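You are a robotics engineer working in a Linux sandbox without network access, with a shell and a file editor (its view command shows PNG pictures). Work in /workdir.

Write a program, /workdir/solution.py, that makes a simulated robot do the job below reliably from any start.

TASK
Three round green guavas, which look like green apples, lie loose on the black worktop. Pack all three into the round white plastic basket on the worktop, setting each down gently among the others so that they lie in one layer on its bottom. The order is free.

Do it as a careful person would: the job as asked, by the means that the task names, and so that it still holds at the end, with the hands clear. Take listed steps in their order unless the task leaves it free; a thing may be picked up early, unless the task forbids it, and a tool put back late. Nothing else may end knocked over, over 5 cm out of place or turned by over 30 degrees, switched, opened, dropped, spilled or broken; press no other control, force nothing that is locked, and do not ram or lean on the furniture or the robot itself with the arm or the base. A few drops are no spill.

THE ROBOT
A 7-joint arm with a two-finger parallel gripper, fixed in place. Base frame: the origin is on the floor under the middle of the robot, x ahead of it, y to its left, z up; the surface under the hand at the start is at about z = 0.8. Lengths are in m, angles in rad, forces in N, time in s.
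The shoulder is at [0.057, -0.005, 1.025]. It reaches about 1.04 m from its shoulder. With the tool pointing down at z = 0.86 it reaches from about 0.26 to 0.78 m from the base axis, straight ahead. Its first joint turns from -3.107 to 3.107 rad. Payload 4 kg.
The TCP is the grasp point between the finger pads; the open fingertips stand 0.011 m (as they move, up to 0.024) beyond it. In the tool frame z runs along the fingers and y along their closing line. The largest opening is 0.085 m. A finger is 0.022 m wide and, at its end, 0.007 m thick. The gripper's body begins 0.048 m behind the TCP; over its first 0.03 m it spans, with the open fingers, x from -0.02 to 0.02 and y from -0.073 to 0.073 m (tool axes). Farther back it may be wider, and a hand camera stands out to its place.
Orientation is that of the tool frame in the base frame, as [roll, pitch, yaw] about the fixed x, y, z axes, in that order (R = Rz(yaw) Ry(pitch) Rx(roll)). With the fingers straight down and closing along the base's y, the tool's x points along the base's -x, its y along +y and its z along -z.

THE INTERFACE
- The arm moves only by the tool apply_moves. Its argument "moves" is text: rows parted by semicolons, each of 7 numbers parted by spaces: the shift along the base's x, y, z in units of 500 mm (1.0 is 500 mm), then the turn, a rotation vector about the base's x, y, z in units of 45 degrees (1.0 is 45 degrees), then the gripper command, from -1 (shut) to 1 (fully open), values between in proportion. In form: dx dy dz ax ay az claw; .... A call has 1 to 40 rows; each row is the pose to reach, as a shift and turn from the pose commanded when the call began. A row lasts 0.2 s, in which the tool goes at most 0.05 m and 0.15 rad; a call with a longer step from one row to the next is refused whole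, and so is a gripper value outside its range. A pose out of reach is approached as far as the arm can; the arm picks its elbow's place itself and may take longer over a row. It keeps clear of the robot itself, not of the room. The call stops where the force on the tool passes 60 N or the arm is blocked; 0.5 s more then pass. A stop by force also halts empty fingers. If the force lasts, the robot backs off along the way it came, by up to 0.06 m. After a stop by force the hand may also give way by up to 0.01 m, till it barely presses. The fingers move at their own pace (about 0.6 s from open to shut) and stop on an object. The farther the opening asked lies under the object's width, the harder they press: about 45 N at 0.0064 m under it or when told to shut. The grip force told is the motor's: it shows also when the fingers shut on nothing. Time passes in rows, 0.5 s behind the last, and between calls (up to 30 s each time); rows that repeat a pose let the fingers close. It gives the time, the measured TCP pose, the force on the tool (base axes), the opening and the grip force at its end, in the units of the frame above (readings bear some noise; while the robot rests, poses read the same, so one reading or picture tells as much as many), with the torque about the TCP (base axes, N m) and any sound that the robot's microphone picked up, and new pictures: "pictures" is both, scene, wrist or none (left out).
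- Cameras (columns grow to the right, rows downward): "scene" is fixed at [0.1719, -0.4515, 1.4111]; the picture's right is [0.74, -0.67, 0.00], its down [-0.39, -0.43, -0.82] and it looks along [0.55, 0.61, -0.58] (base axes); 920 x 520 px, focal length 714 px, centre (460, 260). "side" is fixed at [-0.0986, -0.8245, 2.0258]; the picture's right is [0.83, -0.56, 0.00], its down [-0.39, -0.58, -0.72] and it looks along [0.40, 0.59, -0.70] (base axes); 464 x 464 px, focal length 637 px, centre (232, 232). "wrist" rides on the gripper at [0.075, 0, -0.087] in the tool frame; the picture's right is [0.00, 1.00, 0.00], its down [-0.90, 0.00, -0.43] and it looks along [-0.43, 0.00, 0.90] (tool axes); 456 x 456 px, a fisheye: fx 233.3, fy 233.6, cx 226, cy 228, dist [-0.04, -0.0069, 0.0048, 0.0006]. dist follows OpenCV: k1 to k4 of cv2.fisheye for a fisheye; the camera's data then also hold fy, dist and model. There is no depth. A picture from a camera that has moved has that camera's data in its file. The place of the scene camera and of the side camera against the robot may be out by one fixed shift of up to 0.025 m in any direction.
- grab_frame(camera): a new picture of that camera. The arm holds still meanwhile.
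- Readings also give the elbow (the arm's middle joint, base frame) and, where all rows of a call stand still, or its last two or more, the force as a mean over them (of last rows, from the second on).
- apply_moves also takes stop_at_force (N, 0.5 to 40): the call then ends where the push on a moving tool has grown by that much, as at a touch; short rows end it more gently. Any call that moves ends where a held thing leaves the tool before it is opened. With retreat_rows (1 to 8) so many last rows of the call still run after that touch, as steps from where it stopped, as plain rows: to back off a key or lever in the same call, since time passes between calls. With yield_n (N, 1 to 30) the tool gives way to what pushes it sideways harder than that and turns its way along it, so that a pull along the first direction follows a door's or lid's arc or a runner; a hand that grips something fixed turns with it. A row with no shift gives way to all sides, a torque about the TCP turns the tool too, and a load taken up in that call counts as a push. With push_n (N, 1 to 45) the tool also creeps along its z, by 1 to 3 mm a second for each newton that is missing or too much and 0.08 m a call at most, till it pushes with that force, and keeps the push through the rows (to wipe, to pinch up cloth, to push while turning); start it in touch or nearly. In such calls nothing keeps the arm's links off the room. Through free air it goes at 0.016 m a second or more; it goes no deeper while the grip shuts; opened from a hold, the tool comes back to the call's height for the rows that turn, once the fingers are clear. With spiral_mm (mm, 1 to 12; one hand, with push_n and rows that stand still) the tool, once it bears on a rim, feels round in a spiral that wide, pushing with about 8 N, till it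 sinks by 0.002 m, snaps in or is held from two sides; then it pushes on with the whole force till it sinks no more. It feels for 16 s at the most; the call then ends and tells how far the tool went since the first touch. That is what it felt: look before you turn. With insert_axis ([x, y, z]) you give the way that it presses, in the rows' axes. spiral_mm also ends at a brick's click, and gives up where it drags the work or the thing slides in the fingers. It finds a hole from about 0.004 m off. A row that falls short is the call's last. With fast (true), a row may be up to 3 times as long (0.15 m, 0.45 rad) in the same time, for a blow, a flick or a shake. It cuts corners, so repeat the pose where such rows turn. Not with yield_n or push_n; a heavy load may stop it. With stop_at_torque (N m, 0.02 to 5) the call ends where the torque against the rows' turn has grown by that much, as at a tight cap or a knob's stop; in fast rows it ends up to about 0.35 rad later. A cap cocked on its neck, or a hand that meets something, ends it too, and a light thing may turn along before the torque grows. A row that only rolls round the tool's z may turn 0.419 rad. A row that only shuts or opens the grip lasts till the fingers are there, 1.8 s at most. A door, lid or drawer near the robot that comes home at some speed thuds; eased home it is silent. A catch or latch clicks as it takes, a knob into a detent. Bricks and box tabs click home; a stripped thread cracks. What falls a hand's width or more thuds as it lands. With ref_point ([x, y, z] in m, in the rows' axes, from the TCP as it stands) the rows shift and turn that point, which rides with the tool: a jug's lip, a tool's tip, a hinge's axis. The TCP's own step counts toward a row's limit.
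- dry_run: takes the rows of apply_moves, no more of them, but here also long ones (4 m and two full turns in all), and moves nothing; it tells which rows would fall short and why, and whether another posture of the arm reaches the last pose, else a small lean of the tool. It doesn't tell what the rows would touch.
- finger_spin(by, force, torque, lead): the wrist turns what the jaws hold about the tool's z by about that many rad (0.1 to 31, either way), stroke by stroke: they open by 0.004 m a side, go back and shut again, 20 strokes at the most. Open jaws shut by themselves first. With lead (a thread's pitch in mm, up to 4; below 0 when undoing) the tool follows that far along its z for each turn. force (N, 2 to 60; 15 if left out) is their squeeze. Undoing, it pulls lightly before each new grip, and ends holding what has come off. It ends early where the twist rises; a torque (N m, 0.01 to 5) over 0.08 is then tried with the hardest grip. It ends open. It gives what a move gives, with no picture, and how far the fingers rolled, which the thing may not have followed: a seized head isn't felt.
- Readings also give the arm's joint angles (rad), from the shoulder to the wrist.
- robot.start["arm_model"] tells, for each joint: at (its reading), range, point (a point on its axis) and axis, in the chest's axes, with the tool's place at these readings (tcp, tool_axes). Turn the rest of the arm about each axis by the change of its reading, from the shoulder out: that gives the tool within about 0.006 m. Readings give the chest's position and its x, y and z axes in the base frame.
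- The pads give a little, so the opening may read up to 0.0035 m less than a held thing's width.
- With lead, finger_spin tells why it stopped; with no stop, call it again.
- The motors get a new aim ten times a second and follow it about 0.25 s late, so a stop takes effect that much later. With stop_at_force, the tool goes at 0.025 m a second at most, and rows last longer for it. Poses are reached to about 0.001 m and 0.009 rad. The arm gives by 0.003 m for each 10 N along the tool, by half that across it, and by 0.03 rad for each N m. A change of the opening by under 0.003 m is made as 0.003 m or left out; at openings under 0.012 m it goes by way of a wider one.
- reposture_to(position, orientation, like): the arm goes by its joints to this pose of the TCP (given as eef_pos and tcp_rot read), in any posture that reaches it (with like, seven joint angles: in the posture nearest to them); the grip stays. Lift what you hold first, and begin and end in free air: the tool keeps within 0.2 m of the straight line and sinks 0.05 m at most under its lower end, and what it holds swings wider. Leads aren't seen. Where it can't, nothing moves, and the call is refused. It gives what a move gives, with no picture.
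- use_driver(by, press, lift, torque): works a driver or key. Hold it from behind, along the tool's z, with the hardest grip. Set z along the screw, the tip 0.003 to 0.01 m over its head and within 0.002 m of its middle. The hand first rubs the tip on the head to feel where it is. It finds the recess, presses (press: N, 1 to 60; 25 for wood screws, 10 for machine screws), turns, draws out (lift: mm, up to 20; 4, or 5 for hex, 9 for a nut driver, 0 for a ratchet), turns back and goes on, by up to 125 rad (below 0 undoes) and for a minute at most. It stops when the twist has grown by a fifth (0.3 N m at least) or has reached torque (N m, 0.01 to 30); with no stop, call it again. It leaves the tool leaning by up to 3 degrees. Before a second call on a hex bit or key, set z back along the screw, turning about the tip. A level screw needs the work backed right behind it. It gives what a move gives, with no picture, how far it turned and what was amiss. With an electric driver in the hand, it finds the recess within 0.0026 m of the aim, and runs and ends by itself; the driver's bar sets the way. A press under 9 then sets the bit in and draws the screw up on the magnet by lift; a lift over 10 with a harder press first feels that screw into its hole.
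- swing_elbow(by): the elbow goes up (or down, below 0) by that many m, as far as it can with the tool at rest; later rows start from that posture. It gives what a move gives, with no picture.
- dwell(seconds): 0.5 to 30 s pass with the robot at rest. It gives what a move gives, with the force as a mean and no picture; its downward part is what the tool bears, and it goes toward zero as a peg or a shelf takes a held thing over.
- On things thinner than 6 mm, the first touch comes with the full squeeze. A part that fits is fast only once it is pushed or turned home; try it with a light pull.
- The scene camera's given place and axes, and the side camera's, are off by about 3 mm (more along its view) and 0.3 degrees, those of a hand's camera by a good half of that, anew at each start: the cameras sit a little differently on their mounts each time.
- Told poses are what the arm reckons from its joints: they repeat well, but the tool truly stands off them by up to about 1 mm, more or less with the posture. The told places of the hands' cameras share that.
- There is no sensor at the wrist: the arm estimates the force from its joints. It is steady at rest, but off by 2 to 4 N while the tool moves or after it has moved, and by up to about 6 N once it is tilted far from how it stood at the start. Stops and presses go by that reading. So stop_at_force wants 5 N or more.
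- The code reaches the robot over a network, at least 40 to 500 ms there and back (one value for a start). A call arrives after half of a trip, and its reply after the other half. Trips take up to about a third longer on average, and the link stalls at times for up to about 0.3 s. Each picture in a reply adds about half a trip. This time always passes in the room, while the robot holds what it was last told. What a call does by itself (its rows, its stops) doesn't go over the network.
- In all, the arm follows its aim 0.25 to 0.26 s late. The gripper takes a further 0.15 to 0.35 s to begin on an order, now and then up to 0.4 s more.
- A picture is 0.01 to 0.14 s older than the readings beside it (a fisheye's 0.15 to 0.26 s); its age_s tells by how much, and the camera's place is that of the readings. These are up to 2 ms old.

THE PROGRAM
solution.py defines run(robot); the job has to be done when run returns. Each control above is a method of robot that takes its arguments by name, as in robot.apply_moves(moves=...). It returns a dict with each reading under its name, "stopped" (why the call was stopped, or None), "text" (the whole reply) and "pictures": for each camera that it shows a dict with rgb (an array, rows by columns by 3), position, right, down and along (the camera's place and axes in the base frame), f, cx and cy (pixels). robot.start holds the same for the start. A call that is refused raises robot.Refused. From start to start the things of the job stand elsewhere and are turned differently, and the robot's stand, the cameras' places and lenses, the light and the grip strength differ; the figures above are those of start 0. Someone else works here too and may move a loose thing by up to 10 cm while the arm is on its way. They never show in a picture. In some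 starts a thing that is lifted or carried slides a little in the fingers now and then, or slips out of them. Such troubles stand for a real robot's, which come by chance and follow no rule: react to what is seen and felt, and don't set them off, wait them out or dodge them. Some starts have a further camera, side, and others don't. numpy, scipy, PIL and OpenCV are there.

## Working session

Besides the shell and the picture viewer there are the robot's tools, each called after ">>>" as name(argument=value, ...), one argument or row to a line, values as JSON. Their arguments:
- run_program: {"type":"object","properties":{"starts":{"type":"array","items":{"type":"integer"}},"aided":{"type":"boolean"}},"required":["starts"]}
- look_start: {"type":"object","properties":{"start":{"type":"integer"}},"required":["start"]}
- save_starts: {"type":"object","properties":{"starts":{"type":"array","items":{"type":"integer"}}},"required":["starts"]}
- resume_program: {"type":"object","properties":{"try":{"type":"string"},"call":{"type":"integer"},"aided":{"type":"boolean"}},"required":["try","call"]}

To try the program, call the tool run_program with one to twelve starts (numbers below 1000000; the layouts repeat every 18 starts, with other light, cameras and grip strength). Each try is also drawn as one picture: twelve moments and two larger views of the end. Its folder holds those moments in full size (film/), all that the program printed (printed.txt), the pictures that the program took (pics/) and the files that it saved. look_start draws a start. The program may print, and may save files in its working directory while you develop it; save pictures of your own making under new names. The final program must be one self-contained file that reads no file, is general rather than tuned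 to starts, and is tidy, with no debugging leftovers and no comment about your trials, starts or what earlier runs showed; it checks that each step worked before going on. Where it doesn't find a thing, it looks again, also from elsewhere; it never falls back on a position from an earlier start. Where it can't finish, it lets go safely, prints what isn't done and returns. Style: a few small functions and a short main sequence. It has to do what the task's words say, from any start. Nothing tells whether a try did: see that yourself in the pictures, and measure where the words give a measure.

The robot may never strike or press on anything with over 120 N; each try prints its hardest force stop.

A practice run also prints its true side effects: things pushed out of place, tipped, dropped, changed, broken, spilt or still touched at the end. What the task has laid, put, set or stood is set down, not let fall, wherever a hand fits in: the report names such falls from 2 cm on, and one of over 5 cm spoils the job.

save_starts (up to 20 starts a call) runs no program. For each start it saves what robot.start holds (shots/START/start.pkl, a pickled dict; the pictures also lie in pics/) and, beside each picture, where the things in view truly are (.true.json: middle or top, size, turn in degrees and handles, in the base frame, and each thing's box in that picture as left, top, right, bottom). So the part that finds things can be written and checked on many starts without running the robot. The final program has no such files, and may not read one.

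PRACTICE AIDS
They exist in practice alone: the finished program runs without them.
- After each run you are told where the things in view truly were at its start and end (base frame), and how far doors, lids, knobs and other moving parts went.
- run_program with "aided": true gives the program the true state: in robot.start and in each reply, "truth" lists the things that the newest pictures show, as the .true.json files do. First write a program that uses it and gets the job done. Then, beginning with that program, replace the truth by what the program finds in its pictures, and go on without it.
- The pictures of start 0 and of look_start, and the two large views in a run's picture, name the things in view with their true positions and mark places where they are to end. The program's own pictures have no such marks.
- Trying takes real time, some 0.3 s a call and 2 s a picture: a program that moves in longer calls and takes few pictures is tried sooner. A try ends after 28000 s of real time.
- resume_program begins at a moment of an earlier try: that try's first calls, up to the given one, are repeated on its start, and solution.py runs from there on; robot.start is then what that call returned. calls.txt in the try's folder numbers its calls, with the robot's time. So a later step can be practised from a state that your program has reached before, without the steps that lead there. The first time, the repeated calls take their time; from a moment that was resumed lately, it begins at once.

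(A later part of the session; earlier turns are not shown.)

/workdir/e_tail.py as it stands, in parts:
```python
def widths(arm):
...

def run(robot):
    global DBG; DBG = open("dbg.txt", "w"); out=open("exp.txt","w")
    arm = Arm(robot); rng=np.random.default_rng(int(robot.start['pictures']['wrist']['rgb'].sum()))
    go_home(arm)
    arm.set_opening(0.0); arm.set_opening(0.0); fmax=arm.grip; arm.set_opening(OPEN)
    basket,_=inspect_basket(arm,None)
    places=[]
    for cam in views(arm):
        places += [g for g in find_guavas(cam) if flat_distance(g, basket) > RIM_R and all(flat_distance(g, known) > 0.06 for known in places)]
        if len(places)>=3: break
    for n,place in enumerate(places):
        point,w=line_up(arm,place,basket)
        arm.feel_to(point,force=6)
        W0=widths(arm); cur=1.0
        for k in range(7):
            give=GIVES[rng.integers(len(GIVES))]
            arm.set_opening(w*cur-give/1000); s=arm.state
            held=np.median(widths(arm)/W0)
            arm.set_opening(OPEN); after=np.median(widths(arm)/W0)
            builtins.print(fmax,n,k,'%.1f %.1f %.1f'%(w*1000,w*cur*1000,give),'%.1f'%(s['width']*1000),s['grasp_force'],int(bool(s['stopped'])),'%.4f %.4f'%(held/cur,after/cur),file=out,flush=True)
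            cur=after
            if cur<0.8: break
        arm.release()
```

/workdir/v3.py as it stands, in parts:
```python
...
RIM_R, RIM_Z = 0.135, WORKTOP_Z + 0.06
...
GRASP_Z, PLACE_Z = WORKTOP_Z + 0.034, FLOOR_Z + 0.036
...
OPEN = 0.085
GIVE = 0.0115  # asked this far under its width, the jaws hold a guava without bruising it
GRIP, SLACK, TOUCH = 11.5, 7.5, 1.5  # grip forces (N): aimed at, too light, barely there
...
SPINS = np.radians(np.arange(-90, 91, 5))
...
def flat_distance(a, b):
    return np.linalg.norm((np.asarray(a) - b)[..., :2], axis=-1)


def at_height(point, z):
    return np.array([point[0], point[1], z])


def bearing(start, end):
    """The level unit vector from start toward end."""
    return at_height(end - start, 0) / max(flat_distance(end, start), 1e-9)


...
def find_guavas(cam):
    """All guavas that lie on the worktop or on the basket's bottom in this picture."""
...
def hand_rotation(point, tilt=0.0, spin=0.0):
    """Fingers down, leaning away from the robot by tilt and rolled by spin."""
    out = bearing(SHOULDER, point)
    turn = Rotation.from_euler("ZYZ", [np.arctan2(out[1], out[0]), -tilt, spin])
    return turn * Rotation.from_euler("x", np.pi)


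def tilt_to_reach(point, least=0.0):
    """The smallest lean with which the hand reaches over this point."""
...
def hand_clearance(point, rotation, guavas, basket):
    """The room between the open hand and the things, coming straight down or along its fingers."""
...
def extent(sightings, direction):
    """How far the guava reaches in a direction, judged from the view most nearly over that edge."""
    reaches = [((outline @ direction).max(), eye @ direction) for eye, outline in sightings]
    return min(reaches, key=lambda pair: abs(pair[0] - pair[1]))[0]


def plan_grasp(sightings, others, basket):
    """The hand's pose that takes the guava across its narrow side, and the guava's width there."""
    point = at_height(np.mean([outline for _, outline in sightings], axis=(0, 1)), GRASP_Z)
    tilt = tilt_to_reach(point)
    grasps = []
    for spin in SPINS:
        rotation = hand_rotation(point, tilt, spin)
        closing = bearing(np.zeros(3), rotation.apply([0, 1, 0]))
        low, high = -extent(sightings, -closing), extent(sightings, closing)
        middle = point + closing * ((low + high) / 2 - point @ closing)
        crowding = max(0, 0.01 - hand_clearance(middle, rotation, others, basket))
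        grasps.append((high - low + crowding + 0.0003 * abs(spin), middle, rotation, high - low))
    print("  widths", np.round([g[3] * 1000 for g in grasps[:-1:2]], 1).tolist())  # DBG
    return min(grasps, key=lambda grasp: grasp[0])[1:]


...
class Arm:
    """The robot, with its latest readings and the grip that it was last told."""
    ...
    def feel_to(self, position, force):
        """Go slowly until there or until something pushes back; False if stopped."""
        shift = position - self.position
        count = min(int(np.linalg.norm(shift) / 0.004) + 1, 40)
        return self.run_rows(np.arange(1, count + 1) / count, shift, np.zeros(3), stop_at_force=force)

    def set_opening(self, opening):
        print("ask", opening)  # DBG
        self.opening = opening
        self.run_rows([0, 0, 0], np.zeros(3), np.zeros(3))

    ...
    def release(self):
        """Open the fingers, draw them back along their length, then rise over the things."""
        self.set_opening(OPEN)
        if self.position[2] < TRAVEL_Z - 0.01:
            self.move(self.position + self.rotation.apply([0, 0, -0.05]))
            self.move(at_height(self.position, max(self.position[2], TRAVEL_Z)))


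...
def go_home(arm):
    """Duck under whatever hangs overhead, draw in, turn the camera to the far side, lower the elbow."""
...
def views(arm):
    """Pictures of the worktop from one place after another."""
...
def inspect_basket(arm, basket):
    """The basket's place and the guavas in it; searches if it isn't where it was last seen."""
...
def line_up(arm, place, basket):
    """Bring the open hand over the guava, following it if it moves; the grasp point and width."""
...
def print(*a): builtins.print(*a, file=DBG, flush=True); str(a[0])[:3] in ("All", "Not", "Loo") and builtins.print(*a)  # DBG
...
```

>>> resume_program(
  try="runs/017_start20502",
  call=61,
)

```text
start 20502: the program ran to its end; ended at 146 s after 33 calls; force stops 0; side effects: guava broken; guava broken; picture: runs/026_start20502/film.png
truly, at the start (base frame, m): guava middle [0.663, -0.178, 0.835], turned -71.0 degrees; guava basket top [0.841, 0.071, 0.804], turned -135.0 degrees; guava middle [0.632, -0.006, 0.833], turned -124.0 degrees; guava middle [0.464, 0.199, 0.835], turned -84.0 degrees; plastic bowl middle [0.813, -0.247, 0.827], turned -135.0 degrees; flask carrying handle middle [0.827, -0.346, 1.027], turned to 0.0 degrees (shut -130.0, open 0.0); plastic basket middle [0.841, 0.071, 0.83], turned -135.0 degrees; pepper jar lid middle [0.936, -0.118, 0.944], turned -100.0 degrees; bag of dried onions middle [0.587, 0.124, 1.46], turned -135.0 degrees; pepper jar middle [0.936, -0.118, 0.874], turned -100.0 degrees
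truly, at the end (base frame, m): guava middle [0.659, -0.177, 0.835], turned -98.0 degrees; guava basket top [0.841, 0.071, 0.804], turned -135.0 degrees; guava middle [0.865, 0.113, 0.837], turned -171.0 degrees; guava middle [0.464, 0.199, 0.835], turned -84.0 degrees; plastic bowl middle [0.813, -0.247, 0.827], turned -135.0 degrees; pepper jar middle [0.936, -0.118, 0.874], turned -100.0 degrees; pepper jar lid middle [0.936, -0.118, 0.944], turned -100.0 degrees; plastic basket middle [0.841, 0.071, 0.83], turned -135.0 degrees; vacuum flask middle [0.888, -0.36, 0.972], turned -120.0 degrees; chopping board stand middle [1.013, -0.214, 0.897], turned -135.0 degrees; salt jar middle [1.008, -0.035, 0.874], turned -60.0 degrees; salt jar lid middle [1.008, -0.035, 0.944], turned -60.0 degrees; chopping board middle [1.047, -0.218, 0.96], turned -135.0 degrees; sealed rice vinegar bottle middle [1.087, -0.09, 0.925], turned -115.0 degrees
truly, parts that move: flask carrying handle turns from -130 (shut) to 0 (open) degrees: 0 at the start, 0 to 0 on the way, 0 at the end
scale 1.000
4 93.0 0.0712 0.1 [ 3.14 -0.   -1.78] time: 93.0 scale 0.659
ask 85.0 -> 85.1 0.2 N t=94.7 [-1.0, -0.2, -0.1]  scale 0.659
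6 101.0 0.0592 0.2 [ 3.14 -0.   -1.88] time: 101.0 scale 0.593
ask 85.0 -> 85.1 0.0 N t=102.9 [0.5, 0.0, -0.2]  scale 0.593
8 108.1 0.0493 0.1 [-3.14 -0.   -1.78] time: 108.1 scale 0.505
ask 85.0 -> 85.1 0.1 N t=109.8 [0.6, -0.1, -0.4]  scale 0.504
8 115.3 0.0477 0.1 [ 3.14  0.   -1.68] time: 115.3 scale 0.512
ask 85.0 -> 85.1 0.1 N t=117.1 [0.4, -0.3, 0.2]  scale 0.508
10 122.4 0.0477 0.1 [-3.14  0.   -1.78] time: 122.4 scale 0.500
ask 85.0 -> 85.1 0.1 N t=124.4 [-0.9, -0.4, -0.1]  scale 0.499
10 129.6 0.0477 0.0 [ 3.14  0.   -1.87] time: 129.6 scale 0.500
ask 85.0 -> 85.1 0.0 N t=131.5 [0.3, -0.4, 0.3]  scale 0.500
12 136.7 0.0477 0.0 [-3.14  0.   -1.98] time: 136.7 scale 0.500
ask 85.0 -> 85.1 0.0 N t=138.3 [0.7, -0.8, -0.4]  scale 0.500
15 143.6 0.0477 0.0 [-3.14 -0.   -2.08] time: 143.6 scale 0.501
ask 85.0 -> 85.1 0.1 N t=145.4 [1.0, -0.3, -0.2]  scale 0.500
time: 143.6
eef_pos: [0.6598, -0.1731, 0.8385]
tcp_rot: [-3.14, -0.002, -2.077]
wrist_force: [1.0, -0.1, -0.3]
mean force: [0.97, -0.28, -0.25]
torque: [-0.17, 0.27, -0.02]
width: 0.0477
grasp_force: 0.0
joint angles: [-0.501, 0.995, -0.529, 1.047, 0.471, 1.208, -2.063]
elbow: [0.365, -0.174, 1.257]
chest position: [-0.0, -0.0001, 1.025]
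chest axes: [[1.0, 0.0, 0.0], [0.0, 1.0, 0.0], [0.0, 0.0, 1.0]]
fingers rolled: 0.105
strokes: 1
```

```bash
cd /workdir && python - <<'EOF'
s=open('e_tail.py').read()
s=s[:s.index('def run(robot)')]+'''
SIGN=[1]
def plan_grasp(sightings, others, basket):
    point = at_height(np.mean([outline for _, outline in sightings], axis=(0, 1)), GRASP_Z)
    tilt = tilt_to_reach(point)
    grasps = []
    for spin in SPINS:
        rotation = hand_rotation(point, tilt, spin)
        closing = bearing(np.zeros(3), rotation.apply([0, 1, 0]))
        low, high = -extent(sightings, -closing), extent(sightings, closing)
        middle = point + closing * ((low + high) / 2 - point @ closing)
        crowding = max(0, 0.01 - hand_clearance(middle, rotation, others, basket))
        grasps.append((SIGN[0]*(high - low) + crowding + 0.0003 * abs(spin), middle, rotation, high - low))
    return min(grasps, key=lambda grasp: grasp[0])[1:]

def run(robot):
    global DBG; DBG = open("dbg.txt", "w"); out=open("exp.txt","w")
    arm = Arm(robot); rng=np.random.default_rng(int(robot.start['pictures']['wrist']['rgb'].sum()))
    go_home(arm)
    arm.set_opening(0.0); arm.set_opening(0.0); fmax=arm.grip; arm.set_opening(OPEN)
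    basket,_=inspect_basket(arm,None)
    places=[]
    for cam in views(arm):
        places += [g for g in find_guavas(cam) if flat_distance(g, basket) > RIM_R and all(flat_distance(g, known) > 0.06 for known in places)]
        if len(places)>=3: break
    for n,place in enumerate(places):
      for sign in SIGNS:
        SIGN[0]=sign
        point,w=line_up(arm,place,basket)
        arm.feel_to(point,force=6)
        W0=np.maximum(widths(arm),1); cur=1.0
        for k in range(CYCLES):
            gs=gives(sign,w); give=gs[rng.integers(len(gs))]
            arm.set_opening(w*(cur if cur<.99 else 1)-give/1000); s=arm.state; ask=arm.opening
            held=np.median(widths(arm)/W0)
            arm.set_opening(OPEN); after=np.median(widths(arm)/W0)
            builtins.print(fmax,n,k,'%.1f'%(w*1000),sign,give,'%.1f'%((s['width']-ask)*1000),s['grasp_force'],int(bool(s['stopped'])),'%.1f %.1f'%(100-100*held/cur,100-100*after/cur),file=out,flush=True)
            cur=after
            if cur<0.96: break
        arm.release()
        if cur<0.96: break
'''
open('e_tail3.py','w').write(s)
EOF
(cat v3.py; cat <<'EOF'
SIGNS=[-1,1]; CYCLES=7
def gives(sign,w): return [8,9,10] if sign<0 else [8,8.5,9] if w<.0705 else [11,11.5,12]
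EOF
cat e_tail3.py) > solution.py
cat > e_show.sh <<'EOF'
for d in runs/$1_start*; do echo $d $(head -1 $d/exp.txt | cut -d' ' -f1); awk '{if($3==0)printf "\n #%s %s w%s:",$2,($5<0?"wide":"narr"),$4; printf " [g%s r%s %dN%s %.0f/%.1f]",$6,$7,$8+.5,($9?" S":""),$10,$11}END{print ""}' $d/exp.txt | grep -v '^$'; done
EOF
```

```text
(no output)
```

>>> run_program(
  starts=[20502,8,14,22,0],
  aided=true,
)

```text
start 20502: the program ran to its end; ended at 130 s after 109 calls; force stops 0; side effects: guava broken; picture: runs/027_start20502/film.png
truly, at the start (base frame, m): guava middle [0.663, -0.178, 0.835], turned -71.0 degrees; guava basket top [0.841, 0.071, 0.804], turned -135.0 degrees; guava middle [0.632, -0.006, 0.833], turned -124.0 degrees; guava middle [0.464, 0.199, 0.835], turned -84.0 degrees; plastic bowl middle [0.813, -0.247, 0.827], turned -135.0 degrees; flask carrying handle middle [0.827, -0.346, 1.027], turned to 0.0 degrees (shut -130.0, open 0.0); plastic basket middle [0.841, 0.071, 0.83], turned -135.0 degrees; pepper jar lid middle [0.936, -0.118, 0.944], turned -100.0 degrees; bag of dried onions middle [0.587, 0.124, 1.46], turned -135.0 degrees; pepper jar middle [0.936, -0.118, 0.874], turned -100.0 degrees
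truly, at the end (base frame, m): guava middle [0.663, -0.177, 0.835], turned -72.0 degrees; guava basket top [0.841, 0.071, 0.804], turned -135.0 degrees; guava middle [0.631, -0.007, 0.833], turned -122.0 degrees; guava middle [0.464, 0.199, 0.835], turned -85.0 degrees; second ring key middle [0.491, 0.272, 0.806], slid to -0.0 (shut 0.0, open 0.002); hob plus key middle [0.407, 0.357, 0.806], slid to -0.0 (shut 0.0, open 0.002); hob power key middle [0.364, 0.4, 0.806], slid to -0.0 (shut 0.0, open 0.002); hob minus key middle [0.322, 0.442, 0.806], slid to -0.0 (shut 0.0, open 0.002); bag of greens middle [0.795, 0.345, 0.893]; first ring key middle [0.237, 0.527, 0.806], slid to -0.0 (shut 0.0, open 0.002); plastic basket middle [0.841, 0.071, 0.83], turned -135.0 degrees
truly, parts that move: flask carrying handle turns from -130 (shut) to 0 (open) degrees: 0 at the start, 0 to 0 on the way, 0 at the end; hob plus key slides from 0 (shut) to 2 (open) mm: -0 at the start, -0 to -0 on the way, -0 at the end; second ring key slides from 0 (shut) to 2 (open) mm: -0 at the start, -0 to -0 on the way, -0 at the end; hob power key slides from 0 (shut) to 2 (open) mm: -0 at the start, -0 to -0 on the way, -0 at the end; hob minus key slides from 0 (shut) to 2 (open) mm: -0 at the start, -0 to -0 on the way, -0 at the end; first ring key slides from 0 (shut) to 2 (open) mm: -0 at the start, -0 to -0 on the way, -0 at the end; kettle switch turns from 0 (shut) to 14 (open) degrees: 0 at the start, 0 to 0 on the way, 0 at the end

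start 8: the program ran to its end; ended at 233 s after 180 calls; force stops 0; side effects: none; picture: runs/027_start8/film.png
truly, at the start (base frame, m): guava middle [0.559, -0.148, 0.835], turned 16.0 degrees; guava basket top [0.735, 0.035, 0.804], turned -135.0 degrees; guava middle [0.433, -0.211, 0.833], turned -84.0 degrees; guava middle [0.301, 0.159, 0.835], turned 32.0 degrees; second ring key middle [0.385, 0.237, 0.806], slid to -0.0 (shut 0.0, open 0.002); hob plus key middle [0.3, 0.322, 0.806], slid to -0.0 (shut 0.0, open 0.002); hob power key middle [0.258, 0.364, 0.806], slid to -0.0 (shut 0.0, open 0.002); hob minus key middle [0.216, 0.407, 0.806], slid to -0.0 (shut 0.0, open 0.002); bag of greens middle [0.689, 0.31, 0.893]; kettle switch middle [0.285, 0.603, 0.844], turned to 0.0 degrees (shut 0.0, open 14.0); first ring key middle [0.131, 0.491, 0.806], slid to -0.0 (shut 0.0, open 0.002); glass kettle middle [0.294, 0.679, 0.929], turned -97.0 degrees; kettle lid middle [0.298, 0.708, 1.039], turned to -0.0 degrees (shut 0.0, open 82.0); kettle base middle [0.298, 0.713, 0.817], turned -97.0 degrees
truly, at the end (base frame, m): guava middle [0.565, -0.149, 0.835], turned 11.0 degrees; guava basket top [0.735, 0.035, 0.804], turned -135.0 degrees; guava middle [0.433, -0.21, 0.833], turned -83.0 degrees; guava middle [0.303, 0.16, 0.835], turned 31.0 degrees; plastic bowl middle [0.707, -0.283, 0.827], turned -135.0 degrees; flask carrying handle middle [0.721, -0.381, 1.027], turned to 0.0 degrees (shut -130.0, open 0.0); pepper jar lid middle [0.829, -0.153, 0.944], turned -100.0 degrees; plastic basket middle [0.735, 0.035, 0.83], turned -135.0 degrees; pepper jar middle [0.829, -0.153, 0.874], turned -100.0 degrees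; vacuum flask middle [0.782, -0.395, 0.972], turned -120.0 degrees
truly, parts that move: second ring key slides from 0 (shut) to 2 (open) mm: -0 at the start, -0 to -0 on the way, -0 at the end; hob plus key slides from 0 (shut) to 2 (open) mm: -0 at the start, -0 to -0 on the way, -0 at the end; hob power key slides from 0 (shut) to 2 (open) mm: -0 at the start, -0 to -0 on the way, -0 at the end; hob minus key slides from 0 (shut) to 2 (open) mm: -0 at the start, -0 to -0 on the way, -0 at the end; kettle switch turns from 0 (shut) to 14 (open) degrees: 0 at the start, 0 to 0 on the way, 0 at the end; first ring key slides from 0 (shut) to 2 (open) mm: -0 at the start, -0 to -0 on the way, -0 at the end; kettle lid turns from 0 (shut) to 82 (open) degrees: -0 at the start, -0 to -0 on the way, -0 at the end; flask carrying handle turns from -130 (shut) to 0 (open) degrees: 0 at the start, 0 to 0 on the way, 0 at the end

start 14: the program ran to its end; ended at 164 s after 139 calls; force stops 0; side effects: guava broken; picture: runs/027_start14/film.png
truly, at the start (base frame, m): guava middle [0.629, -0.23, 0.835], turned -151.0 degrees; guava basket top [0.806, 0.036, 0.804], turned -135.0 degrees; guava middle [0.566, -0.012, 0.833], turned -176.0 degrees; guava middle [0.428, 0.148, 0.835], turned -37.0 degrees; second ring key middle [0.456, 0.237, 0.806], slid to -0.0 (shut 0.0, open 0.002); hob plus key middle [0.371, 0.322, 0.806], slid to -0.0 (shut 0.0, open 0.002); plastic basket middle [0.806, 0.036, 0.83], turned -135.0 degrees; hob power key middle [0.329, 0.364, 0.806], slid to -0.0 (shut 0.0, open 0.002); bag of dried onions middle [0.551, 0.088, 1.46], turned -135.0 degrees; bag of greens middle [0.759, 0.31, 0.893]; hob minus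 key middle [0.286, 0.407, 0.806], slid to -0.0 (shut 0.0, open 0.002)
truly, at the end (base frame, m): guava middle [0.63, -0.231, 0.835], turned -153.0 degrees; guava basket top [0.806, 0.036, 0.804], turned -135.0 degrees; guava middle [0.566, -0.013, 0.833], turned -175.0 degrees; guava middle [0.429, 0.149, 0.835], turned -37.0 degrees; second ring key middle [0.456, 0.237, 0.806], slid to -0.0 (shut 0.0, open 0.002); hob plus key middle [0.371, 0.322, 0.806], slid to -0.0 (shut 0.0, open 0.002); hob power key middle [0.329, 0.364, 0.806], slid to -0.0 (shut 0.0, open 0.002); hob minus key middle [0.286, 0.407, 0.806], slid to -0.0 (shut 0.0, open 0.002); bag of greens middle [0.759, 0.31, 0.893]; plastic basket middle [0.806, 0.036, 0.83], turned -135.0 degrees; first ring key middle [0.201, 0.491, 0.806], slid to -0.0 (shut 0.0, open 0.002)
truly, parts that move: second ring key slides from 0 (shut) to 2 (open) mm: -0 at the start, -0 to -0 on the way, -0 at the end; hob plus key slides from 0 (shut) to 2 (open) mm: -0 at the start, -0 to -0 on the way, -0 at the end; hob power key slides from 0 (shut) to 2 (open) mm: -0 at the start, -0 to -0 on the way, -0 at the end; hob minus key slides from 0 (shut) to 2 (open) mm: -0 at the start, -0 to -0 on the way, -0 at the end; flask carrying handle turns from -130 (shut) to 0 (open) degrees: 0 at the start, 0 to 0 on the way, 0 at the end; first ring key slides from 0 (shut) to 2 (open) mm: -0 at the start, -0 to -0 on the way, -0 at the end; kettle switch turns from 0 (shut) to 14 (open) degrees: 0 at the start, 0 to 0 on the way, 0 at the end

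start 22: the program ran to its end; ended at 145 s after 117 calls; force stops 0; side effects: guava broken; picture: runs/027_start22/film.png
truly, at the start (base frame, m): guava middle [0.526, -0.194, 0.835], turned -139.0 degrees; guava basket top [0.735, 0.035, 0.804], turned -135.0 degrees; guava middle [0.439, 0.06, 0.833], turned -141.0 degrees; guava middle [0.287, 0.181, 0.835], turned 100.0 degrees; plastic basket middle [0.735, 0.035, 0.83], turned -135.0 degrees; plastic bowl middle [0.707, -0.283, 0.827], turned -135.0 degrees; pepper jar lid middle [0.829, -0.153, 0.944], turned -100.0 degrees; pepper jar middle [0.829, -0.153, 0.874], turned -100.0 degrees; flask carrying handle middle [0.721, -0.381, 1.027], turned to 0.0 degrees (shut -130.0, open 0.0); salt jar lid middle [0.902, -0.071, 0.944], turned -60.0 degrees; salt jar middle [0.902, -0.071, 0.874], turned -60.0 degrees; vacuum flask middle [0.782, -0.395, 0.972], turned -120.0 degrees; second ring key middle [0.385, 0.237, 0.806], slid to -0.0 (shut 0.0, open 0.002); chopping board stand middle [0.907, -0.25, 0.897], turned -135.0 degrees; sugar jar lid middle [0.877, 0.149, 0.944], turned -85.0 degrees; chopping board middle [0.941, -0.254, 0.96], turned -135.0 degrees
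truly, at the end (base frame, m): guava middle [0.526, -0.194, 0.835], turned -139.0 degrees; guava basket top [0.735, 0.035, 0.804], turned -135.0 degrees; guava middle [0.441, 0.06, 0.833], turned -141.0 degrees; guava middle [0.288, 0.183, 0.835], turned 99.0 degrees; second ring key middle [0.385, 0.237, 0.806], slid to -0.0 (shut 0.0, open 0.002); hob plus key middle [0.3, 0.322, 0.806], slid to -0.0 (shut 0.0, open 0.002); hob power key middle [0.258, 0.364, 0.806], slid to -0.0 (shut 0.0, open 0.002); hob minus key middle [0.216, 0.407, 0.806], slid to -0.0 (shut 0.0, open 0.002); first ring key middle [0.131, 0.491, 0.806], slid to -0.0 (shut 0.0, open 0.002); bag of greens middle [0.689, 0.31, 0.893]; kettle switch middle [0.285, 0.603, 0.844], turned to 0.0 degrees (shut 0.0, open 14.0)
truly, parts that move: flask carrying handle turns from -130 (shut) to 0 (open) degrees: 0 at the start, 0 to 0 on the way, 0 at the end; second ring key slides from 0 (shut) to 2 (open) mm: -0 at the start, -0 to -0 on the way, -0 at the end; hob plus key slides from 0 (shut) to 2 (open) mm: -0 at the start, -0 to -0 on the way, -0 at the end; hob power key slides from 0 (shut) to 2 (open) mm: -0 at the start, -0 to -0 on the way, -0 at the end; hob minus key slides from 0 (shut) to 2 (open) mm: -0 at the start, -0 to -0 on the way, -0 at the end; first ring key slides from 0 (shut) to 2 (open) mm: -0 at the start, -0 to -0 on the way, -0 at the end; kettle switch turns from 0 (shut) to 14 (open) degrees: 0 at the start, 0 to 0 on the way, 0 at the end

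start 0: the program ran to its end; ended at 149 s after 109 calls; force stops 0; side effects: none; picture: runs/027_start0/film.png
truly, at the start (base frame, m): guava middle [0.663, -0.178, 0.835], turned -71.0 degrees; guava basket top [0.841, 0.071, 0.804], turned -135.0 degrees; guava middle [0.632, -0.006, 0.833], turned -124.0 degrees; guava middle [0.464, 0.199, 0.835], turned -84.0 degrees; second ring key middle [0.491, 0.272, 0.806], slid to -0.0 (shut 0.0, open 0.002); plastic basket middle [0.841, 0.071, 0.83], turned -135.0 degrees; bag of dried onions middle [0.587, 0.124, 1.46], turned -135.0 degrees; pepper jar lid middle [0.936, -0.118, 0.944], turned -100.0 degrees; plastic bowl middle [0.813, -0.247, 0.827], turned -135.0 degrees; hob plus key middle [0.407, 0.357, 0.806], slid to -0.0 (shut 0.0, open 0.002); bag of greens middle [0.795, 0.345, 0.893]; pepper jar middle [0.936, -0.118, 0.874], turned -100.0 degrees
truly, at the end (base frame, m): guava middle [0.664, -0.18, 0.835], turned -71.0 degrees; guava basket top [0.841, 0.071, 0.804], turned -135.0 degrees; guava middle [0.634, -0.005, 0.833], turned -123.0 degrees; guava middle [0.464, 0.198, 0.835], turned -84.0 degrees; second ring key middle [0.491, 0.272, 0.806], slid to -0.0 (shut 0.0, open 0.002); hob plus key middle [0.407, 0.357, 0.806], slid to -0.0 (shut 0.0, open 0.002); hob power key middle [0.364, 0.4, 0.806], slid to -0.0 (shut 0.0, open 0.002); hob minus key middle [0.322, 0.442, 0.806], slid to -0.0 (shut 0.0, open 0.002); bag of greens middle [0.795, 0.345, 0.893]; plastic basket middle [0.841, 0.071, 0.83], turned -135.0 degrees
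truly, parts that move: second ring key slides from 0 (shut) to 2 (open) mm: -0 at the start, -0 to -0 on the way, -0 at the end; hob plus key slides from 0 (shut) to 2 (open) mm: -0 at the start, -0 to -0 on the way, -0 at the end; hob power key slides from 0 (shut) to 2 (open) mm: -0 at the start, -0 to -0 on the way, -0 at the end; flask carrying handle turns from -130 (shut) to 0 (open) degrees: 0 at the start, 0 to 0 on the way, 0 at the end; hob minus key slides from 0 (shut) to 2 (open) mm: -0 at the start, -0 to -0 on the way, -0 at the end; first ring key slides from 0 (shut) to 2 (open) mm: -0 at the start, -0 to -0 on the way, -0 at the end; kettle switch turns from 0 (shut) to 14 (open) degrees: 0 at the start, 0 to 0 on the way, 0 at the end
```

```bash
cd /workdir && cp v3.py solution.py && bash e_show.sh 027
```

```text
runs/027_start0 36.3
 #0 wide w78.2: [g9 r2.0 12N 10/3.2] [g9 r2.9 10N 8/2.1]
 #1 wide w77.9: [g8 r2.9 13N 7/0.2] [g9 r2.7 12N 9/1.2] [g9 r2.6 14N 9/1.7] [g8 r2.9 13N 8/1.1]
 #2 wide w78.2: [g9 r2.9 14N 9/2.3] [g9 r3.8 17N 9/2.4]
runs/027_start14 30.5
 #0 wide w78.2: [g10 r3.4 14N 6/-0.6] [g9 r2.9 11N 7/0.1] [g8 r2.2 9N 6/-0.2] [g10 r2.6 12N 8/1.4] [g8 r2.2 7N 5/0.1] [g9 r-4.0 18N 14/7.9]
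 #1 wide w78.8: [g9 r3.0 13N 7/0.4] [g10 r2.8 14N 9/0.9] [g10 r3.4 17N 9/1.3] [g10 r2.9 14N 9/0.9] [g8 r2.4 12N 7/0.9]
 #2 wide w78.2: [g9 r3.6 17N 7/1.1] [g8 r3.1 16N 6/0.2] [g8 r3.0 16N 6/0.8] [g10 r3.5 17N 8/3.9]
runs/027_start20502 31.9
 #0 wide w78.9: [g9 r1.6 9N 8/2.9] [g9 r2.0 15N 8/0.9] [g10 r2.6 11N 8/2.5]
 #1 wide w77.4: [g10 r2.7 10N 10/3.8] [g10 r2.7 11N 10/4.9]
 #2 wide w77.7: [g8 r1.8 14N 8/1.5] [g9 r2.5 13N 9/1.9] [g10 r2.9 15N 10/3.1]
runs/027_start22 31.2
 #0 wide w78.3: [g8 r3.0 13N 7/0.0] [g10 r3.9 18N 9/2.1] [g8 r3.5 15N 7/0.2] [g8 r3.6 14N 8/0.7] [g10 r3.5 19N 10/2.9]
 #1 wide w78.1: [g9 r2.7 13N 8/2.1] [g10 r2.3 13N 11/3.7]
 #2 wide w77.9: [g9 r2.9 9N 8/2.8] [g8 r2.6 12N 6/1.0] [g10 r2.8 15N 9/4.6]
runs/027_start8 29.9
 #0 wide w78.9: [g8 r3.0 10N 6/-0.1] [g9 r3.4 11N 7/0.3] [g10 r3.1 15N 7/0.8] [g8 r2.7 10N 6/-0.2] [g9 r2.9 11N 6/0.1] [g8 r2.4 9N 6/-0.3] [g8 r2.4 10N 6/0.0]
 #0 narr w73.5: [g11 r3.1 15N 8/0.4] [g11.5 r3.3 15N 8/0.3] [g12 r3.3 15N 8/0.0] [g11.5 r2.8 13N 7/-0.0] [g12 r2.8 15N 8/0.4] [g11 r2.6 12N 7/0.5] [g11 r3.0 13N 7/-0.1]
 #1 wide w78.3: [g8 r3.0 14N 7/1.9] [g8 r3.4 15N 6/2.4]
 #2 wide w77.8: [g9 r1.9 10N 8/2.7] [g9 r2.9 14N 8/0.5] [g8 r2.7 9N 6/0.9] [g9 r2.8 11N 7/1.4]
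```

```bash
cd /workdir && grep -c "stopped in" runs/027_*/dbg.txt; sed -e 's/gs=gives(sign,w)/gs=gives(fmax,w)/' -e 's/if cur<0.96: break/if cur<0.955: break/' e_tail3.py > e_tail4.py; (cat v3.py; cat <<'EOF'
SIGNS=[-1]; CYCLES=14
def gives(fmax,w): return [round(5+12*6.4/fmax+d,1) for d in (-2,-1,-1,0,0)]
EOF
cat e_tail4.py) > solution.py
```

```text
runs/027_start0/dbg.txt:0
runs/027_start14/dbg.txt:0
runs/027_start20502/dbg.txt:0
runs/027_start22/dbg.txt:0
runs/027_start8/dbg.txt:0
```

>>> run_program(
  starts=[20502,0,22,15,17,90007],
  aided=true,
)

```text
start 20502: the program ran to its end; ended at 114 s after 93 calls; force stops 0; side effects: guava broken; guava broken; guava broken; picture: runs/028_start20502/film.png
truly, at the start (base frame, m): guava middle [0.663, -0.178, 0.835], turned -71.0 degrees; guava basket top [0.841, 0.071, 0.804], turned -135.0 degrees; guava middle [0.632, -0.006, 0.833], turned -124.0 degrees; guava middle [0.464, 0.199, 0.835], turned -84.0 degrees; plastic bowl middle [0.813, -0.247, 0.827], turned -135.0 degrees; flask carrying handle middle [0.827, -0.346, 1.027], turned to 0.0 degrees (shut -130.0, open 0.0); plastic basket middle [0.841, 0.071, 0.83], turned -135.0 degrees; pepper jar lid middle [0.936, -0.118, 0.944], turned -100.0 degrees; bag of dried onions middle [0.587, 0.124, 1.46], turned -135.0 degrees; pepper jar middle [0.936, -0.118, 0.874], turned -100.0 degrees
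truly, at the end (base frame, m): guava middle [0.664, -0.177, 0.835], turned -71.0 degrees; guava basket top [0.841, 0.071, 0.804], turned -135.0 degrees; guava middle [0.632, -0.006, 0.833], turned -122.0 degrees; guava middle [0.464, 0.197, 0.835], turned -84.0 degrees; second ring key middle [0.491, 0.272, 0.806], slid to -0.0 (shut 0.0, open 0.002); hob plus key middle [0.407, 0.357, 0.806], slid to -0.0 (shut 0.0, open 0.002); hob power key middle [0.364, 0.4, 0.806], slid to -0.0 (shut 0.0, open 0.002); hob minus key middle [0.322, 0.442, 0.806], slid to -0.0 (shut 0.0, open 0.002); bag of greens middle [0.795, 0.345, 0.893]; plastic basket middle [0.841, 0.071, 0.83], turned -135.0 degrees
truly, parts that move: flask carrying handle turns from -130 (shut) to 0 (open) degrees: 0 at the start, 0 to 0 on the way, 0 at the end; hob plus key slides from 0 (shut) to 2 (open) mm: -0 at the start, -0 to -0 on the way, -0 at the end; second ring key slides from 0 (shut) to 2 (open) mm: -0 at the start, -0 to -0 on the way, -0 at the end; hob power key slides from 0 (shut) to 2 (open) mm: -0 at the start, -0 to -0 on the way, -0 at the end; hob minus key slides from 0 (shut) to 2 (open) mm: -0 at the start, -0 to -0 on the way, -0 at the end; first ring key slides from 0 (shut) to 2 (open) mm: -0 at the start, -0 to -0 on the way, -0 at the end; kettle switch turns from 0 (shut) to 14 (open) degrees: 0 at the start, 0 to 0 on the way, 0 at the end

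start 0: the program ran to its end; ended at 139 s after 101 calls; force stops 0; side effects: guava broken; guava broken; guava broken; picture: runs/028_start0/film.png
truly, at the start (base frame, m): guava middle [0.663, -0.178, 0.835], turned -71.0 degrees; guava basket top [0.841, 0.071, 0.804], turned -135.0 degrees; guava middle [0.632, -0.006, 0.833], turned -124.0 degrees; guava middle [0.464, 0.199, 0.835], turned -84.0 degrees; second ring key middle [0.491, 0.272, 0.806], slid to -0.0 (shut 0.0, open 0.002); plastic basket middle [0.841, 0.071, 0.83], turned -135.0 degrees; bag of dried onions middle [0.587, 0.124, 1.46], turned -135.0 degrees; pepper jar lid middle [0.936, -0.118, 0.944], turned -100.0 degrees; plastic bowl middle [0.813, -0.247, 0.827], turned -135.0 degrees; hob plus key middle [0.407, 0.357, 0.806], slid to -0.0 (shut 0.0, open 0.002); bag of greens middle [0.795, 0.345, 0.893]; pepper jar middle [0.936, -0.118, 0.874], turned -100.0 degrees
truly, at the end (base frame, m): guava middle [0.663, -0.179, 0.835], turned -71.0 degrees; guava basket top [0.841, 0.071, 0.804], turned -135.0 degrees; guava middle [0.633, -0.005, 0.833], turned -122.0 degrees; guava middle [0.464, 0.198, 0.835], turned -84.0 degrees; second ring key middle [0.491, 0.272, 0.806], slid to -0.0 (shut 0.0, open 0.002); hob plus key middle [0.407, 0.357, 0.806], slid to -0.0 (shut 0.0, open 0.002); hob power key middle [0.364, 0.4, 0.806], slid to -0.0 (shut 0.0, open 0.002); hob minus key middle [0.322, 0.442, 0.806], slid to -0.0 (shut 0.0, open 0.002); bag of greens middle [0.795, 0.345, 0.893]; plastic basket middle [0.841, 0.071, 0.83], turned -135.0 degrees
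truly, parts that move: second ring key slides from 0 (shut) to 2 (open) mm: -0 at the start, -0 to -0 on the way, -0 at the end; hob plus key slides from 0 (shut) to 2 (open) mm: -0 at the start, -0 to -0 on the way, -0 at the end; hob power key slides from 0 (shut) to 2 (open) mm: -0 at the start, -0 to -0 on the way, -0 at the end; flask carrying handle turns from -130 (shut) to 0 (open) degrees: 0 at the start, 0 to 0 on the way, 0 at the end; hob minus key slides from 0 (shut) to 2 (open) mm: -0 at the start, -0 to -0 on the way, -0 at the end; first ring key slides from 0 (shut) to 2 (open) mm: -0 at the start, -0 to -0 on the way, -0 at the end; kettle switch turns from 0 (shut) to 14 (open) degrees: 0 at the start, 0 to 0 on the way, 0 at the end

start 22: the program ran to its end; ended at 161 s after 131 calls; force stops 0; side effects: guava broken; picture: runs/028_start22/film.png
truly, at the start (base frame, m): guava middle [0.526, -0.194, 0.835], turned -139.0 degrees; guava basket top [0.735, 0.035, 0.804], turned -135.0 degrees; guava middle [0.439, 0.06, 0.833], turned -141.0 degrees; guava middle [0.287, 0.181, 0.835], turned 100.0 degrees; plastic basket middle [0.735, 0.035, 0.83], turned -135.0 degrees; plastic bowl middle [0.707, -0.283, 0.827], turned -135.0 degrees; pepper jar lid middle [0.829, -0.153, 0.944], turned -100.0 degrees; pepper jar middle [0.829, -0.153, 0.874], turned -100.0 degrees; flask carrying handle middle [0.721, -0.381, 1.027], turned to 0.0 degrees (shut -130.0, open 0.0); salt jar lid middle [0.902, -0.071, 0.944], turned -60.0 degrees; salt jar middle [0.902, -0.071, 0.874], turned -60.0 degrees; vacuum flask middle [0.782, -0.395, 0.972], turned -120.0 degrees; second ring key middle [0.385, 0.237, 0.806], slid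 to -0.0 (shut 0.0, open 0.002); chopping board stand middle [0.907, -0.25, 0.897], turned -135.0 degrees; sugar jar lid middle [0.877, 0.149, 0.944], turned -85.0 degrees; chopping board middle [0.941, -0.254, 0.96], turned -135.0 degrees
truly, at the end (base frame, m): guava middle [0.526, -0.194, 0.835], turned -139.0 degrees; guava basket top [0.735, 0.035, 0.804], turned -135.0 degrees; guava middle [0.44, 0.06, 0.833], turned -140.0 degrees; guava middle [0.287, 0.182, 0.835], turned 98.0 degrees; second ring key middle [0.385, 0.237, 0.806], slid to -0.0 (shut 0.0, open 0.002); hob plus key middle [0.3, 0.322, 0.806], slid to -0.0 (shut 0.0, open 0.002); hob power key middle [0.258, 0.364, 0.806], slid to -0.0 (shut 0.0, open 0.002); hob minus key middle [0.216, 0.407, 0.806], slid to -0.0 (shut 0.0, open 0.002); first ring key middle [0.131, 0.491, 0.806], slid to -0.0 (shut 0.0, open 0.002); bag of greens middle [0.689, 0.31, 0.893]; kettle switch middle [0.285, 0.603, 0.844], turned to 0.0 degrees (shut 0.0, open 14.0)
truly, parts that move: flask carrying handle turns from -130 (shut) to 0 (open) degrees: 0 at the start, 0 to 0 on the way, 0 at the end; second ring key slides from 0 (shut) to 2 (open) mm: -0 at the start, -0 to -0 on the way, -0 at the end; hob plus key slides from 0 (shut) to 2 (open) mm: -0 at the start, -0 to -0 on the way, -0 at the end; kettle switch turns from 0 (shut) to 14 (open) degrees: 0 at the start, 0 to 0 on the way, 0 at the end; hob power key slides from 0 (shut) to 2 (open) mm: -0 at the start, -0 to -0 on the way, -0 at the end; hob minus key slides from 0 (shut) to 2 (open) mm: -0 at the start, -0 to -0 on the way, -0 at the end; first ring key slides from 0 (shut) to 2 (open) mm: -0 at the start, -0 to -0 on the way, -0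 at the end

start 15: the program ran to its end; ended at 263 s after 223 calls; force stops 0; side effects: guava broken; guava broken; picture: runs/028_start15/film.png
truly, at the start (base frame, m): guava middle [0.625, -0.072, 0.835], turned 151.0 degrees; guava basket top [0.771, 0.071, 0.804], turned -135.0 degrees; guava middle [0.493, 0.04, 0.833], turned -11.0 degrees; guava middle [0.344, 0.245, 0.835], turned -113.0 degrees; second ring key middle [0.421, 0.272, 0.806], slid to -0.0 (shut 0.0, open 0.002); hob plus key middle [0.336, 0.357, 0.806], slid to -0.0 (shut 0.0, open 0.002); hob power key middle [0.293, 0.4, 0.806], slid to -0.0 (shut 0.0, open 0.002); hob minus key middle [0.251, 0.442, 0.806], slid to -0.0 (shut 0.0, open 0.002); bag of greens middle [0.724, 0.345, 0.893]; bag of dried onions middle [0.516, 0.124, 1.46], turned -135.0 degrees; first ring key middle [0.166, 0.527, 0.806], slid to -0.0 (shut 0.0, open 0.002); kettle switch middle [0.32, 0.638, 0.844], turned to 0.0 degrees (shut 0.0, open 14.0); hood visor middle [0.198, 0.353, 1.437], turned to -0.0 degrees (shut 0.0, open 70.0)
truly, at the end (base frame, m): guava middle [0.626, -0.07, 0.835], turned 149.0 degrees; guava basket top [0.771, 0.071, 0.804], turned -135.0 degrees; guava middle [0.492, 0.041, 0.833], turned -7.0 degrees; guava middle [0.343, 0.243, 0.835], turned -113.0 degrees; second ring key middle [0.421, 0.272, 0.806], slid to -0.0 (shut 0.0, open 0.002); hob plus key middle [0.336, 0.357, 0.806], slid to -0.0 (shut 0.0, open 0.002); hob power key middle [0.293, 0.4, 0.806], slid to -0.0 (shut 0.0, open 0.002); hob minus key middle [0.251, 0.442, 0.806], slid to -0.0 (shut 0.0, open 0.002); first ring key middle [0.166, 0.527, 0.806], slid to -0.0 (shut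 0.0, open 0.002); bag of greens middle [0.724, 0.345, 0.893]; kettle switch middle [0.32, 0.638, 0.844], turned to 0.0 degrees (shut 0.0, open 14.0)
truly, parts that move: second ring key slides from 0 (shut) to 2 (open) mm: -0 at the start, -0 to -0 on the way, -0 at the end; hob plus key slides from 0 (shut) to 2 (open) mm: -0 at the start, -0 to -0 on the way, -0 at the end; hob power key slides from 0 (shut) to 2 (open) mm: -0 at the start, -0 to -0 on the way, -0 at the end; hob minus key slides from 0 (shut) to 2 (open) mm: -0 at the start, -0 to -0 on the way, -0 at the end; first ring key slides from 0 (shut) to 2 (open) mm: -0 at the start, -0 to -0 on the way, -0 at the end; kettle switch turns from 0 (shut) to 14 (open) degrees: 0 at the start, 0 to 0 on the way, 0 at the end; hood visor turns from 0 (shut) to 70 (open) degrees: -0 at the start, -0 to -0 on the way, -0 at the end; flask carrying handle turns from -130 (shut) to 0 (open) degrees: 0 at the start, 0 to 0 on the way, 0 at the end

start 17: the program ran to its end; ended at 254 s after 231 calls; force stops 0; side effects: guava broken; picture: runs/028_start17/film.png
truly, at the start (base frame, m): guava middle [0.667, -0.103, 0.835], turned -57.0 degrees; guava basket top [0.771, 0.071, 0.804], turned -135.0 degrees; guava middle [0.564, -0.186, 0.833], turned -78.0 degrees; guava middle [0.408, 0.157, 0.835], turned 1.0 degrees; bag of dried onions middle [0.516, 0.124, 1.46], turned -135.0 degrees; second ring key middle [0.421, 0.272, 0.806], slid to -0.0 (shut 0.0, open 0.002); hob plus key middle [0.336, 0.357, 0.806], slid to -0.0 (shut 0.0, open 0.002)
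truly, at the end (base frame, m): guava middle [0.669, -0.104, 0.835], turned -56.0 degrees; guava basket top [0.771, 0.071, 0.804], turned -135.0 degrees; guava middle [0.564, -0.187, 0.833], turned -76.0 degrees; guava middle [0.411, 0.158, 0.835], turned 1.0 degrees; second ring key middle [0.421, 0.272, 0.806], slid to -0.0 (shut 0.0, open 0.002); hob plus key middle [0.336, 0.357, 0.806], slid to -0.0 (shut 0.0, open 0.002); hob power key middle [0.293, 0.4, 0.806], slid to -0.0 (shut 0.0, open 0.002); hob minus key middle [0.251, 0.442, 0.806], slid to -0.0 (shut 0.0, open 0.002); bag of greens middle [0.724, 0.345, 0.893]; plastic basket middle [0.771, 0.071, 0.83], turned -135.0 degrees
truly, parts that move: second ring key slides from 0 (shut) to 2 (open) mm: -0 at the start, -0 to -0 on the way, -0 at the end; hob plus key slides from 0 (shut) to 2 (open) mm: -0 at the start, -0 to -0 on the way, -0 at the end; hob power key slides from 0 (shut) to 2 (open) mm: -0 at the start, -0 to -0 on the way, -0 at the end; hob minus key slides from 0 (shut) to 2 (open) mm: -0 at the start, -0 to -0 on the way, -0 at the end; flask carrying handle turns from -130 (shut) to 0 (open) degrees: 0 at the start, 0 to 0 on the way, 0 at the end; first ring key slides from 0 (shut) to 2 (open) mm: -0 at the start, -0 to -0 on the way, -0 at the end; kettle switch turns from 0 (shut) to 14 (open) degrees: 0 at the start, 0 to 0 on the way, 0 at the end

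start 90007: the program ran to its end; ended at 270 s after 245 calls; force stops 0; side effects: none; picture: runs/028_start90007/film.png
truly, at the start (base frame, m): guava middle [0.582, -0.09, 0.835], turned 142.0 degrees; guava basket top [0.735, 0.035, 0.804], turned -135.0 degrees; guava middle [0.523, -0.178, 0.833], turned 70.0 degrees; guava middle [0.308, 0.168, 0.835], turned -98.0 degrees; flask carrying handle middle [0.721, -0.381, 1.027], turned to 0.0 degrees (shut -130.0, open 0.0); tap spout middle [0.505, -0.694, 1.049], turned to -50.0 degrees (shut -50.0, open 55.0); plastic bowl middle [0.707, -0.283, 0.827], turned -135.0 degrees
truly, at the end (base frame, m): guava middle [0.583, -0.086, 0.835], turned 142.0 degrees; guava basket top [0.735, 0.035, 0.804], turned -135.0 degrees; guava middle [0.524, -0.176, 0.833], turned 72.0 degrees; guava middle [0.305, 0.169, 0.835], turned -101.0 degrees; second ring key middle [0.385, 0.237, 0.806], slid to -0.0 (shut 0.0, open 0.002); hob plus key middle [0.3, 0.322, 0.806], slid to -0.0 (shut 0.0, open 0.002); hob power key middle [0.258, 0.364, 0.806], slid to -0.0 (shut 0.0, open 0.002); hob minus key middle [0.216, 0.407, 0.806], slid to -0.0 (shut 0.0, open 0.002); first ring key middle [0.131, 0.491, 0.806], slid to -0.0 (shut 0.0, open 0.002); bag of greens middle [0.689, 0.31, 0.893]; kettle switch middle [0.285, 0.603, 0.844], turned to 0.0 degrees (shut 0.0, open 14.0)
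truly, parts that move: flask carrying handle turns from -130 (shut) to 0 (open) degrees: 0 at the start, 0 to 0 on the way, 0 at the end; tap spout turns from -50 (shut) to 55 (open) degrees: -50 at the start, -50 to -50 on the way, -50 at the end; tap lever turns from 0 (shut) to 50 (open) degrees: 0 at the start, 0 to 0 on the way, 0 at the end; second ring key slides from 0 (shut) to 2 (open) mm: -0 at the start, -0 to -0 on the way, -0 at the end; hob plus key slides from 0 (shut) to 2 (open) mm: -0 at the start, -0 to -0 on the way, -0 at the end; hob power key slides from 0 (shut) to 2 (open) mm: -0 at the start, -0 to -0 on the way, -0 at the end; first ring key slides from 0 (shut) to 2 (open) mm: -0 at the start, -0 to -0 on the way, -0 at the end; hob minus key slides from 0 (shut) to 2 (open) mm: -0 at the start, -0 to -0 on the way, -0 at the end
```

```bash
cd /workdir && cp v3.py solution.py && cat > e_show2.py <<'EOF'
import glob,sys,collections,numpy as np
for f in sorted(glob.glob(f'runs/{sys.argv[1]}_*/exp.txt')):
    L=[l.split() for l in open(f)]; print(f,L[0][0])
    for n in sorted({l[1] for l in L}):
        M=[l for l in L if l[1]==n]; o=f'  w{M[0][3]}'
        for g in sorted({float(l[5]) for l in M}):
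            K=[l for l in M if float(l[5])==g]
            o+=f" | g{g} F{min(float(l[7]) for l in K):.0f}-{max(float(l[7]) for l in K):.0f}: "+' '.join('%.1f%s%s'%(float(l[10]),'S' if l[8]=='1' else '','!' if float(l[6])<0 else '') for l in K)
        print(o)
EOF
python e_show2.py 028
```

```text
runs/028_start0/exp.txt 36.3
  w78.3 | g7.1 F0-0: 8.7S
  w77.5 | g5.1 F7-7: 0.1 | g6.1 F7-7: -0.1 | g7.1 F0-0: 7.5
  w78.3 | g6.1 F0-0: 6.8S | g7.1 F11-11: 0.2
runs/028_start15/exp.txt 30.8
  w79.4 | g5.5 F1-3: 3.5S 0.4 | g6.5 F1-7: -0.2S -0.4 2.4S -0.3 | g7.5 F6-9: 0.2 -0.1 -0.4 0.1 -1.1 -0.2 -0.1 -0.4
  w78.6 | g5.5 F4-5: 0.2 -0.4 -0.2 | g6.5 F5-7: 0.1 -0.3 0.5 -0.3 0.0 -0.3 | g7.5 F6-8: -0.1 0.1 0.2 -0.1 -0.2
  w78.1 | g5.5 F6-6: 2.9S -0.1 | g6.5 F3-8: -0.1 2.7S | g7.5 F9-10: -0.1 -0.3 0.1 0.1
runs/028_start17/exp.txt 24.3
  w78.7 | g6.2 F0-6: 0.1 3.4 -0.4 2.7S | g7.2 F7-7: 0.2 0.1 0.4 -0.4 | g8.2 F9-10: -0.6 -0.0
  w78.2 | g6.2 F7-9: -0.5 -0.4 0.1 | g7.2 F9-10: -0.6 -0.1 0.3 0.3 0.1 | g8.2 F11-12: -0.4 -0.2 0.1 -0.1 -0.1 -0.8
  w78.5 | g6.2 F6-7: 0.2 -0.1 -0.4 -0.1 | g7.2 F8-10: 0.1 0.0 0.0 0.2 0.2 -0.6 | g8.2 F10-11: -0.8 -0.5 0.3 0.6
runs/028_start20502/exp.txt 31.3
  w78.6 | g6.5 F0-0: 4.6S
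  w77.9 | g6.5 F5-5: 2.0S | g7.5 F0-0: 8.3S
  w78.4 | g7.5 F1-1: 6.4S
runs/028_start22/exp.txt 30.5
  w77.8 | g5.5 F0-0: 5.5S
  w78.0 | g7.5 F1-1: 8.7S
  w77.7 | g5.5 F6-8: 0.3 -0.1 0.1 | g6.5 F9-13: -0.2 0.1 0.0 2.8 | g7.5 F11-13: 0.9 -0.1 0.1 2.3
runs/028_start90007/exp.txt 18.7
  w78.1 | g7.1 F7-8: -0.1 -0.2 -0.2 | g8.1 F9-10: -0.1 -0.2 0.0 0.5 0.1 0.0 | g9.1 F11-12: 0.2 0.0 0.3 -0.5 0.5
  w78.4 | g7.1 F7-7: -0.2 -0.3 -0.3 -0.6 | g8.1 F8-9: 0.6 0.1 -0.6 0.2 0.3 | g9.1 F10-11: -0.2 -0.0 -0.3 -0.1 -0.5
  w78.3 | g7.1 F9-10: 1.1 -0.3 | g8.1 F8-12: -0.2 0.6 -0.3 0.1 0.1 0.5 0.6 | g9.1 F10-12: 0.3 0.5 0.2 -0.2 0.1
```

```bash
cd /workdir && grep -c "stopped in.*force" runs/028_*/dbg.txt | tr '\n' ' '; python - <<'EOF'
s=open('v3.py').read()
s=s.replace("takes the guava across its narrow side","takes the guava across its wide side")
s=s.replace("grasps.append((high - low + crowding + 0.0003 * abs(spin), middle, rotation, high - low))","grasps.append((low - high + 2 * crowding + 0.0003 * abs(spin), middle, rotation, high - low))")
s=s.replace("GIVE = 0.0115 ","GIVE = 0.011 ")
open('v4.py','w').write(s)
EOF
cp v4.py solution.py
```

```text
runs/028_start0/dbg.txt:0 runs/028_start15/dbg.txt:0 runs/028_start17/dbg.txt:0 runs/028_start20502/dbg.txt:0 runs/028_start22/dbg.txt:0 runs/028_start90007/dbg.txt:0 
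```

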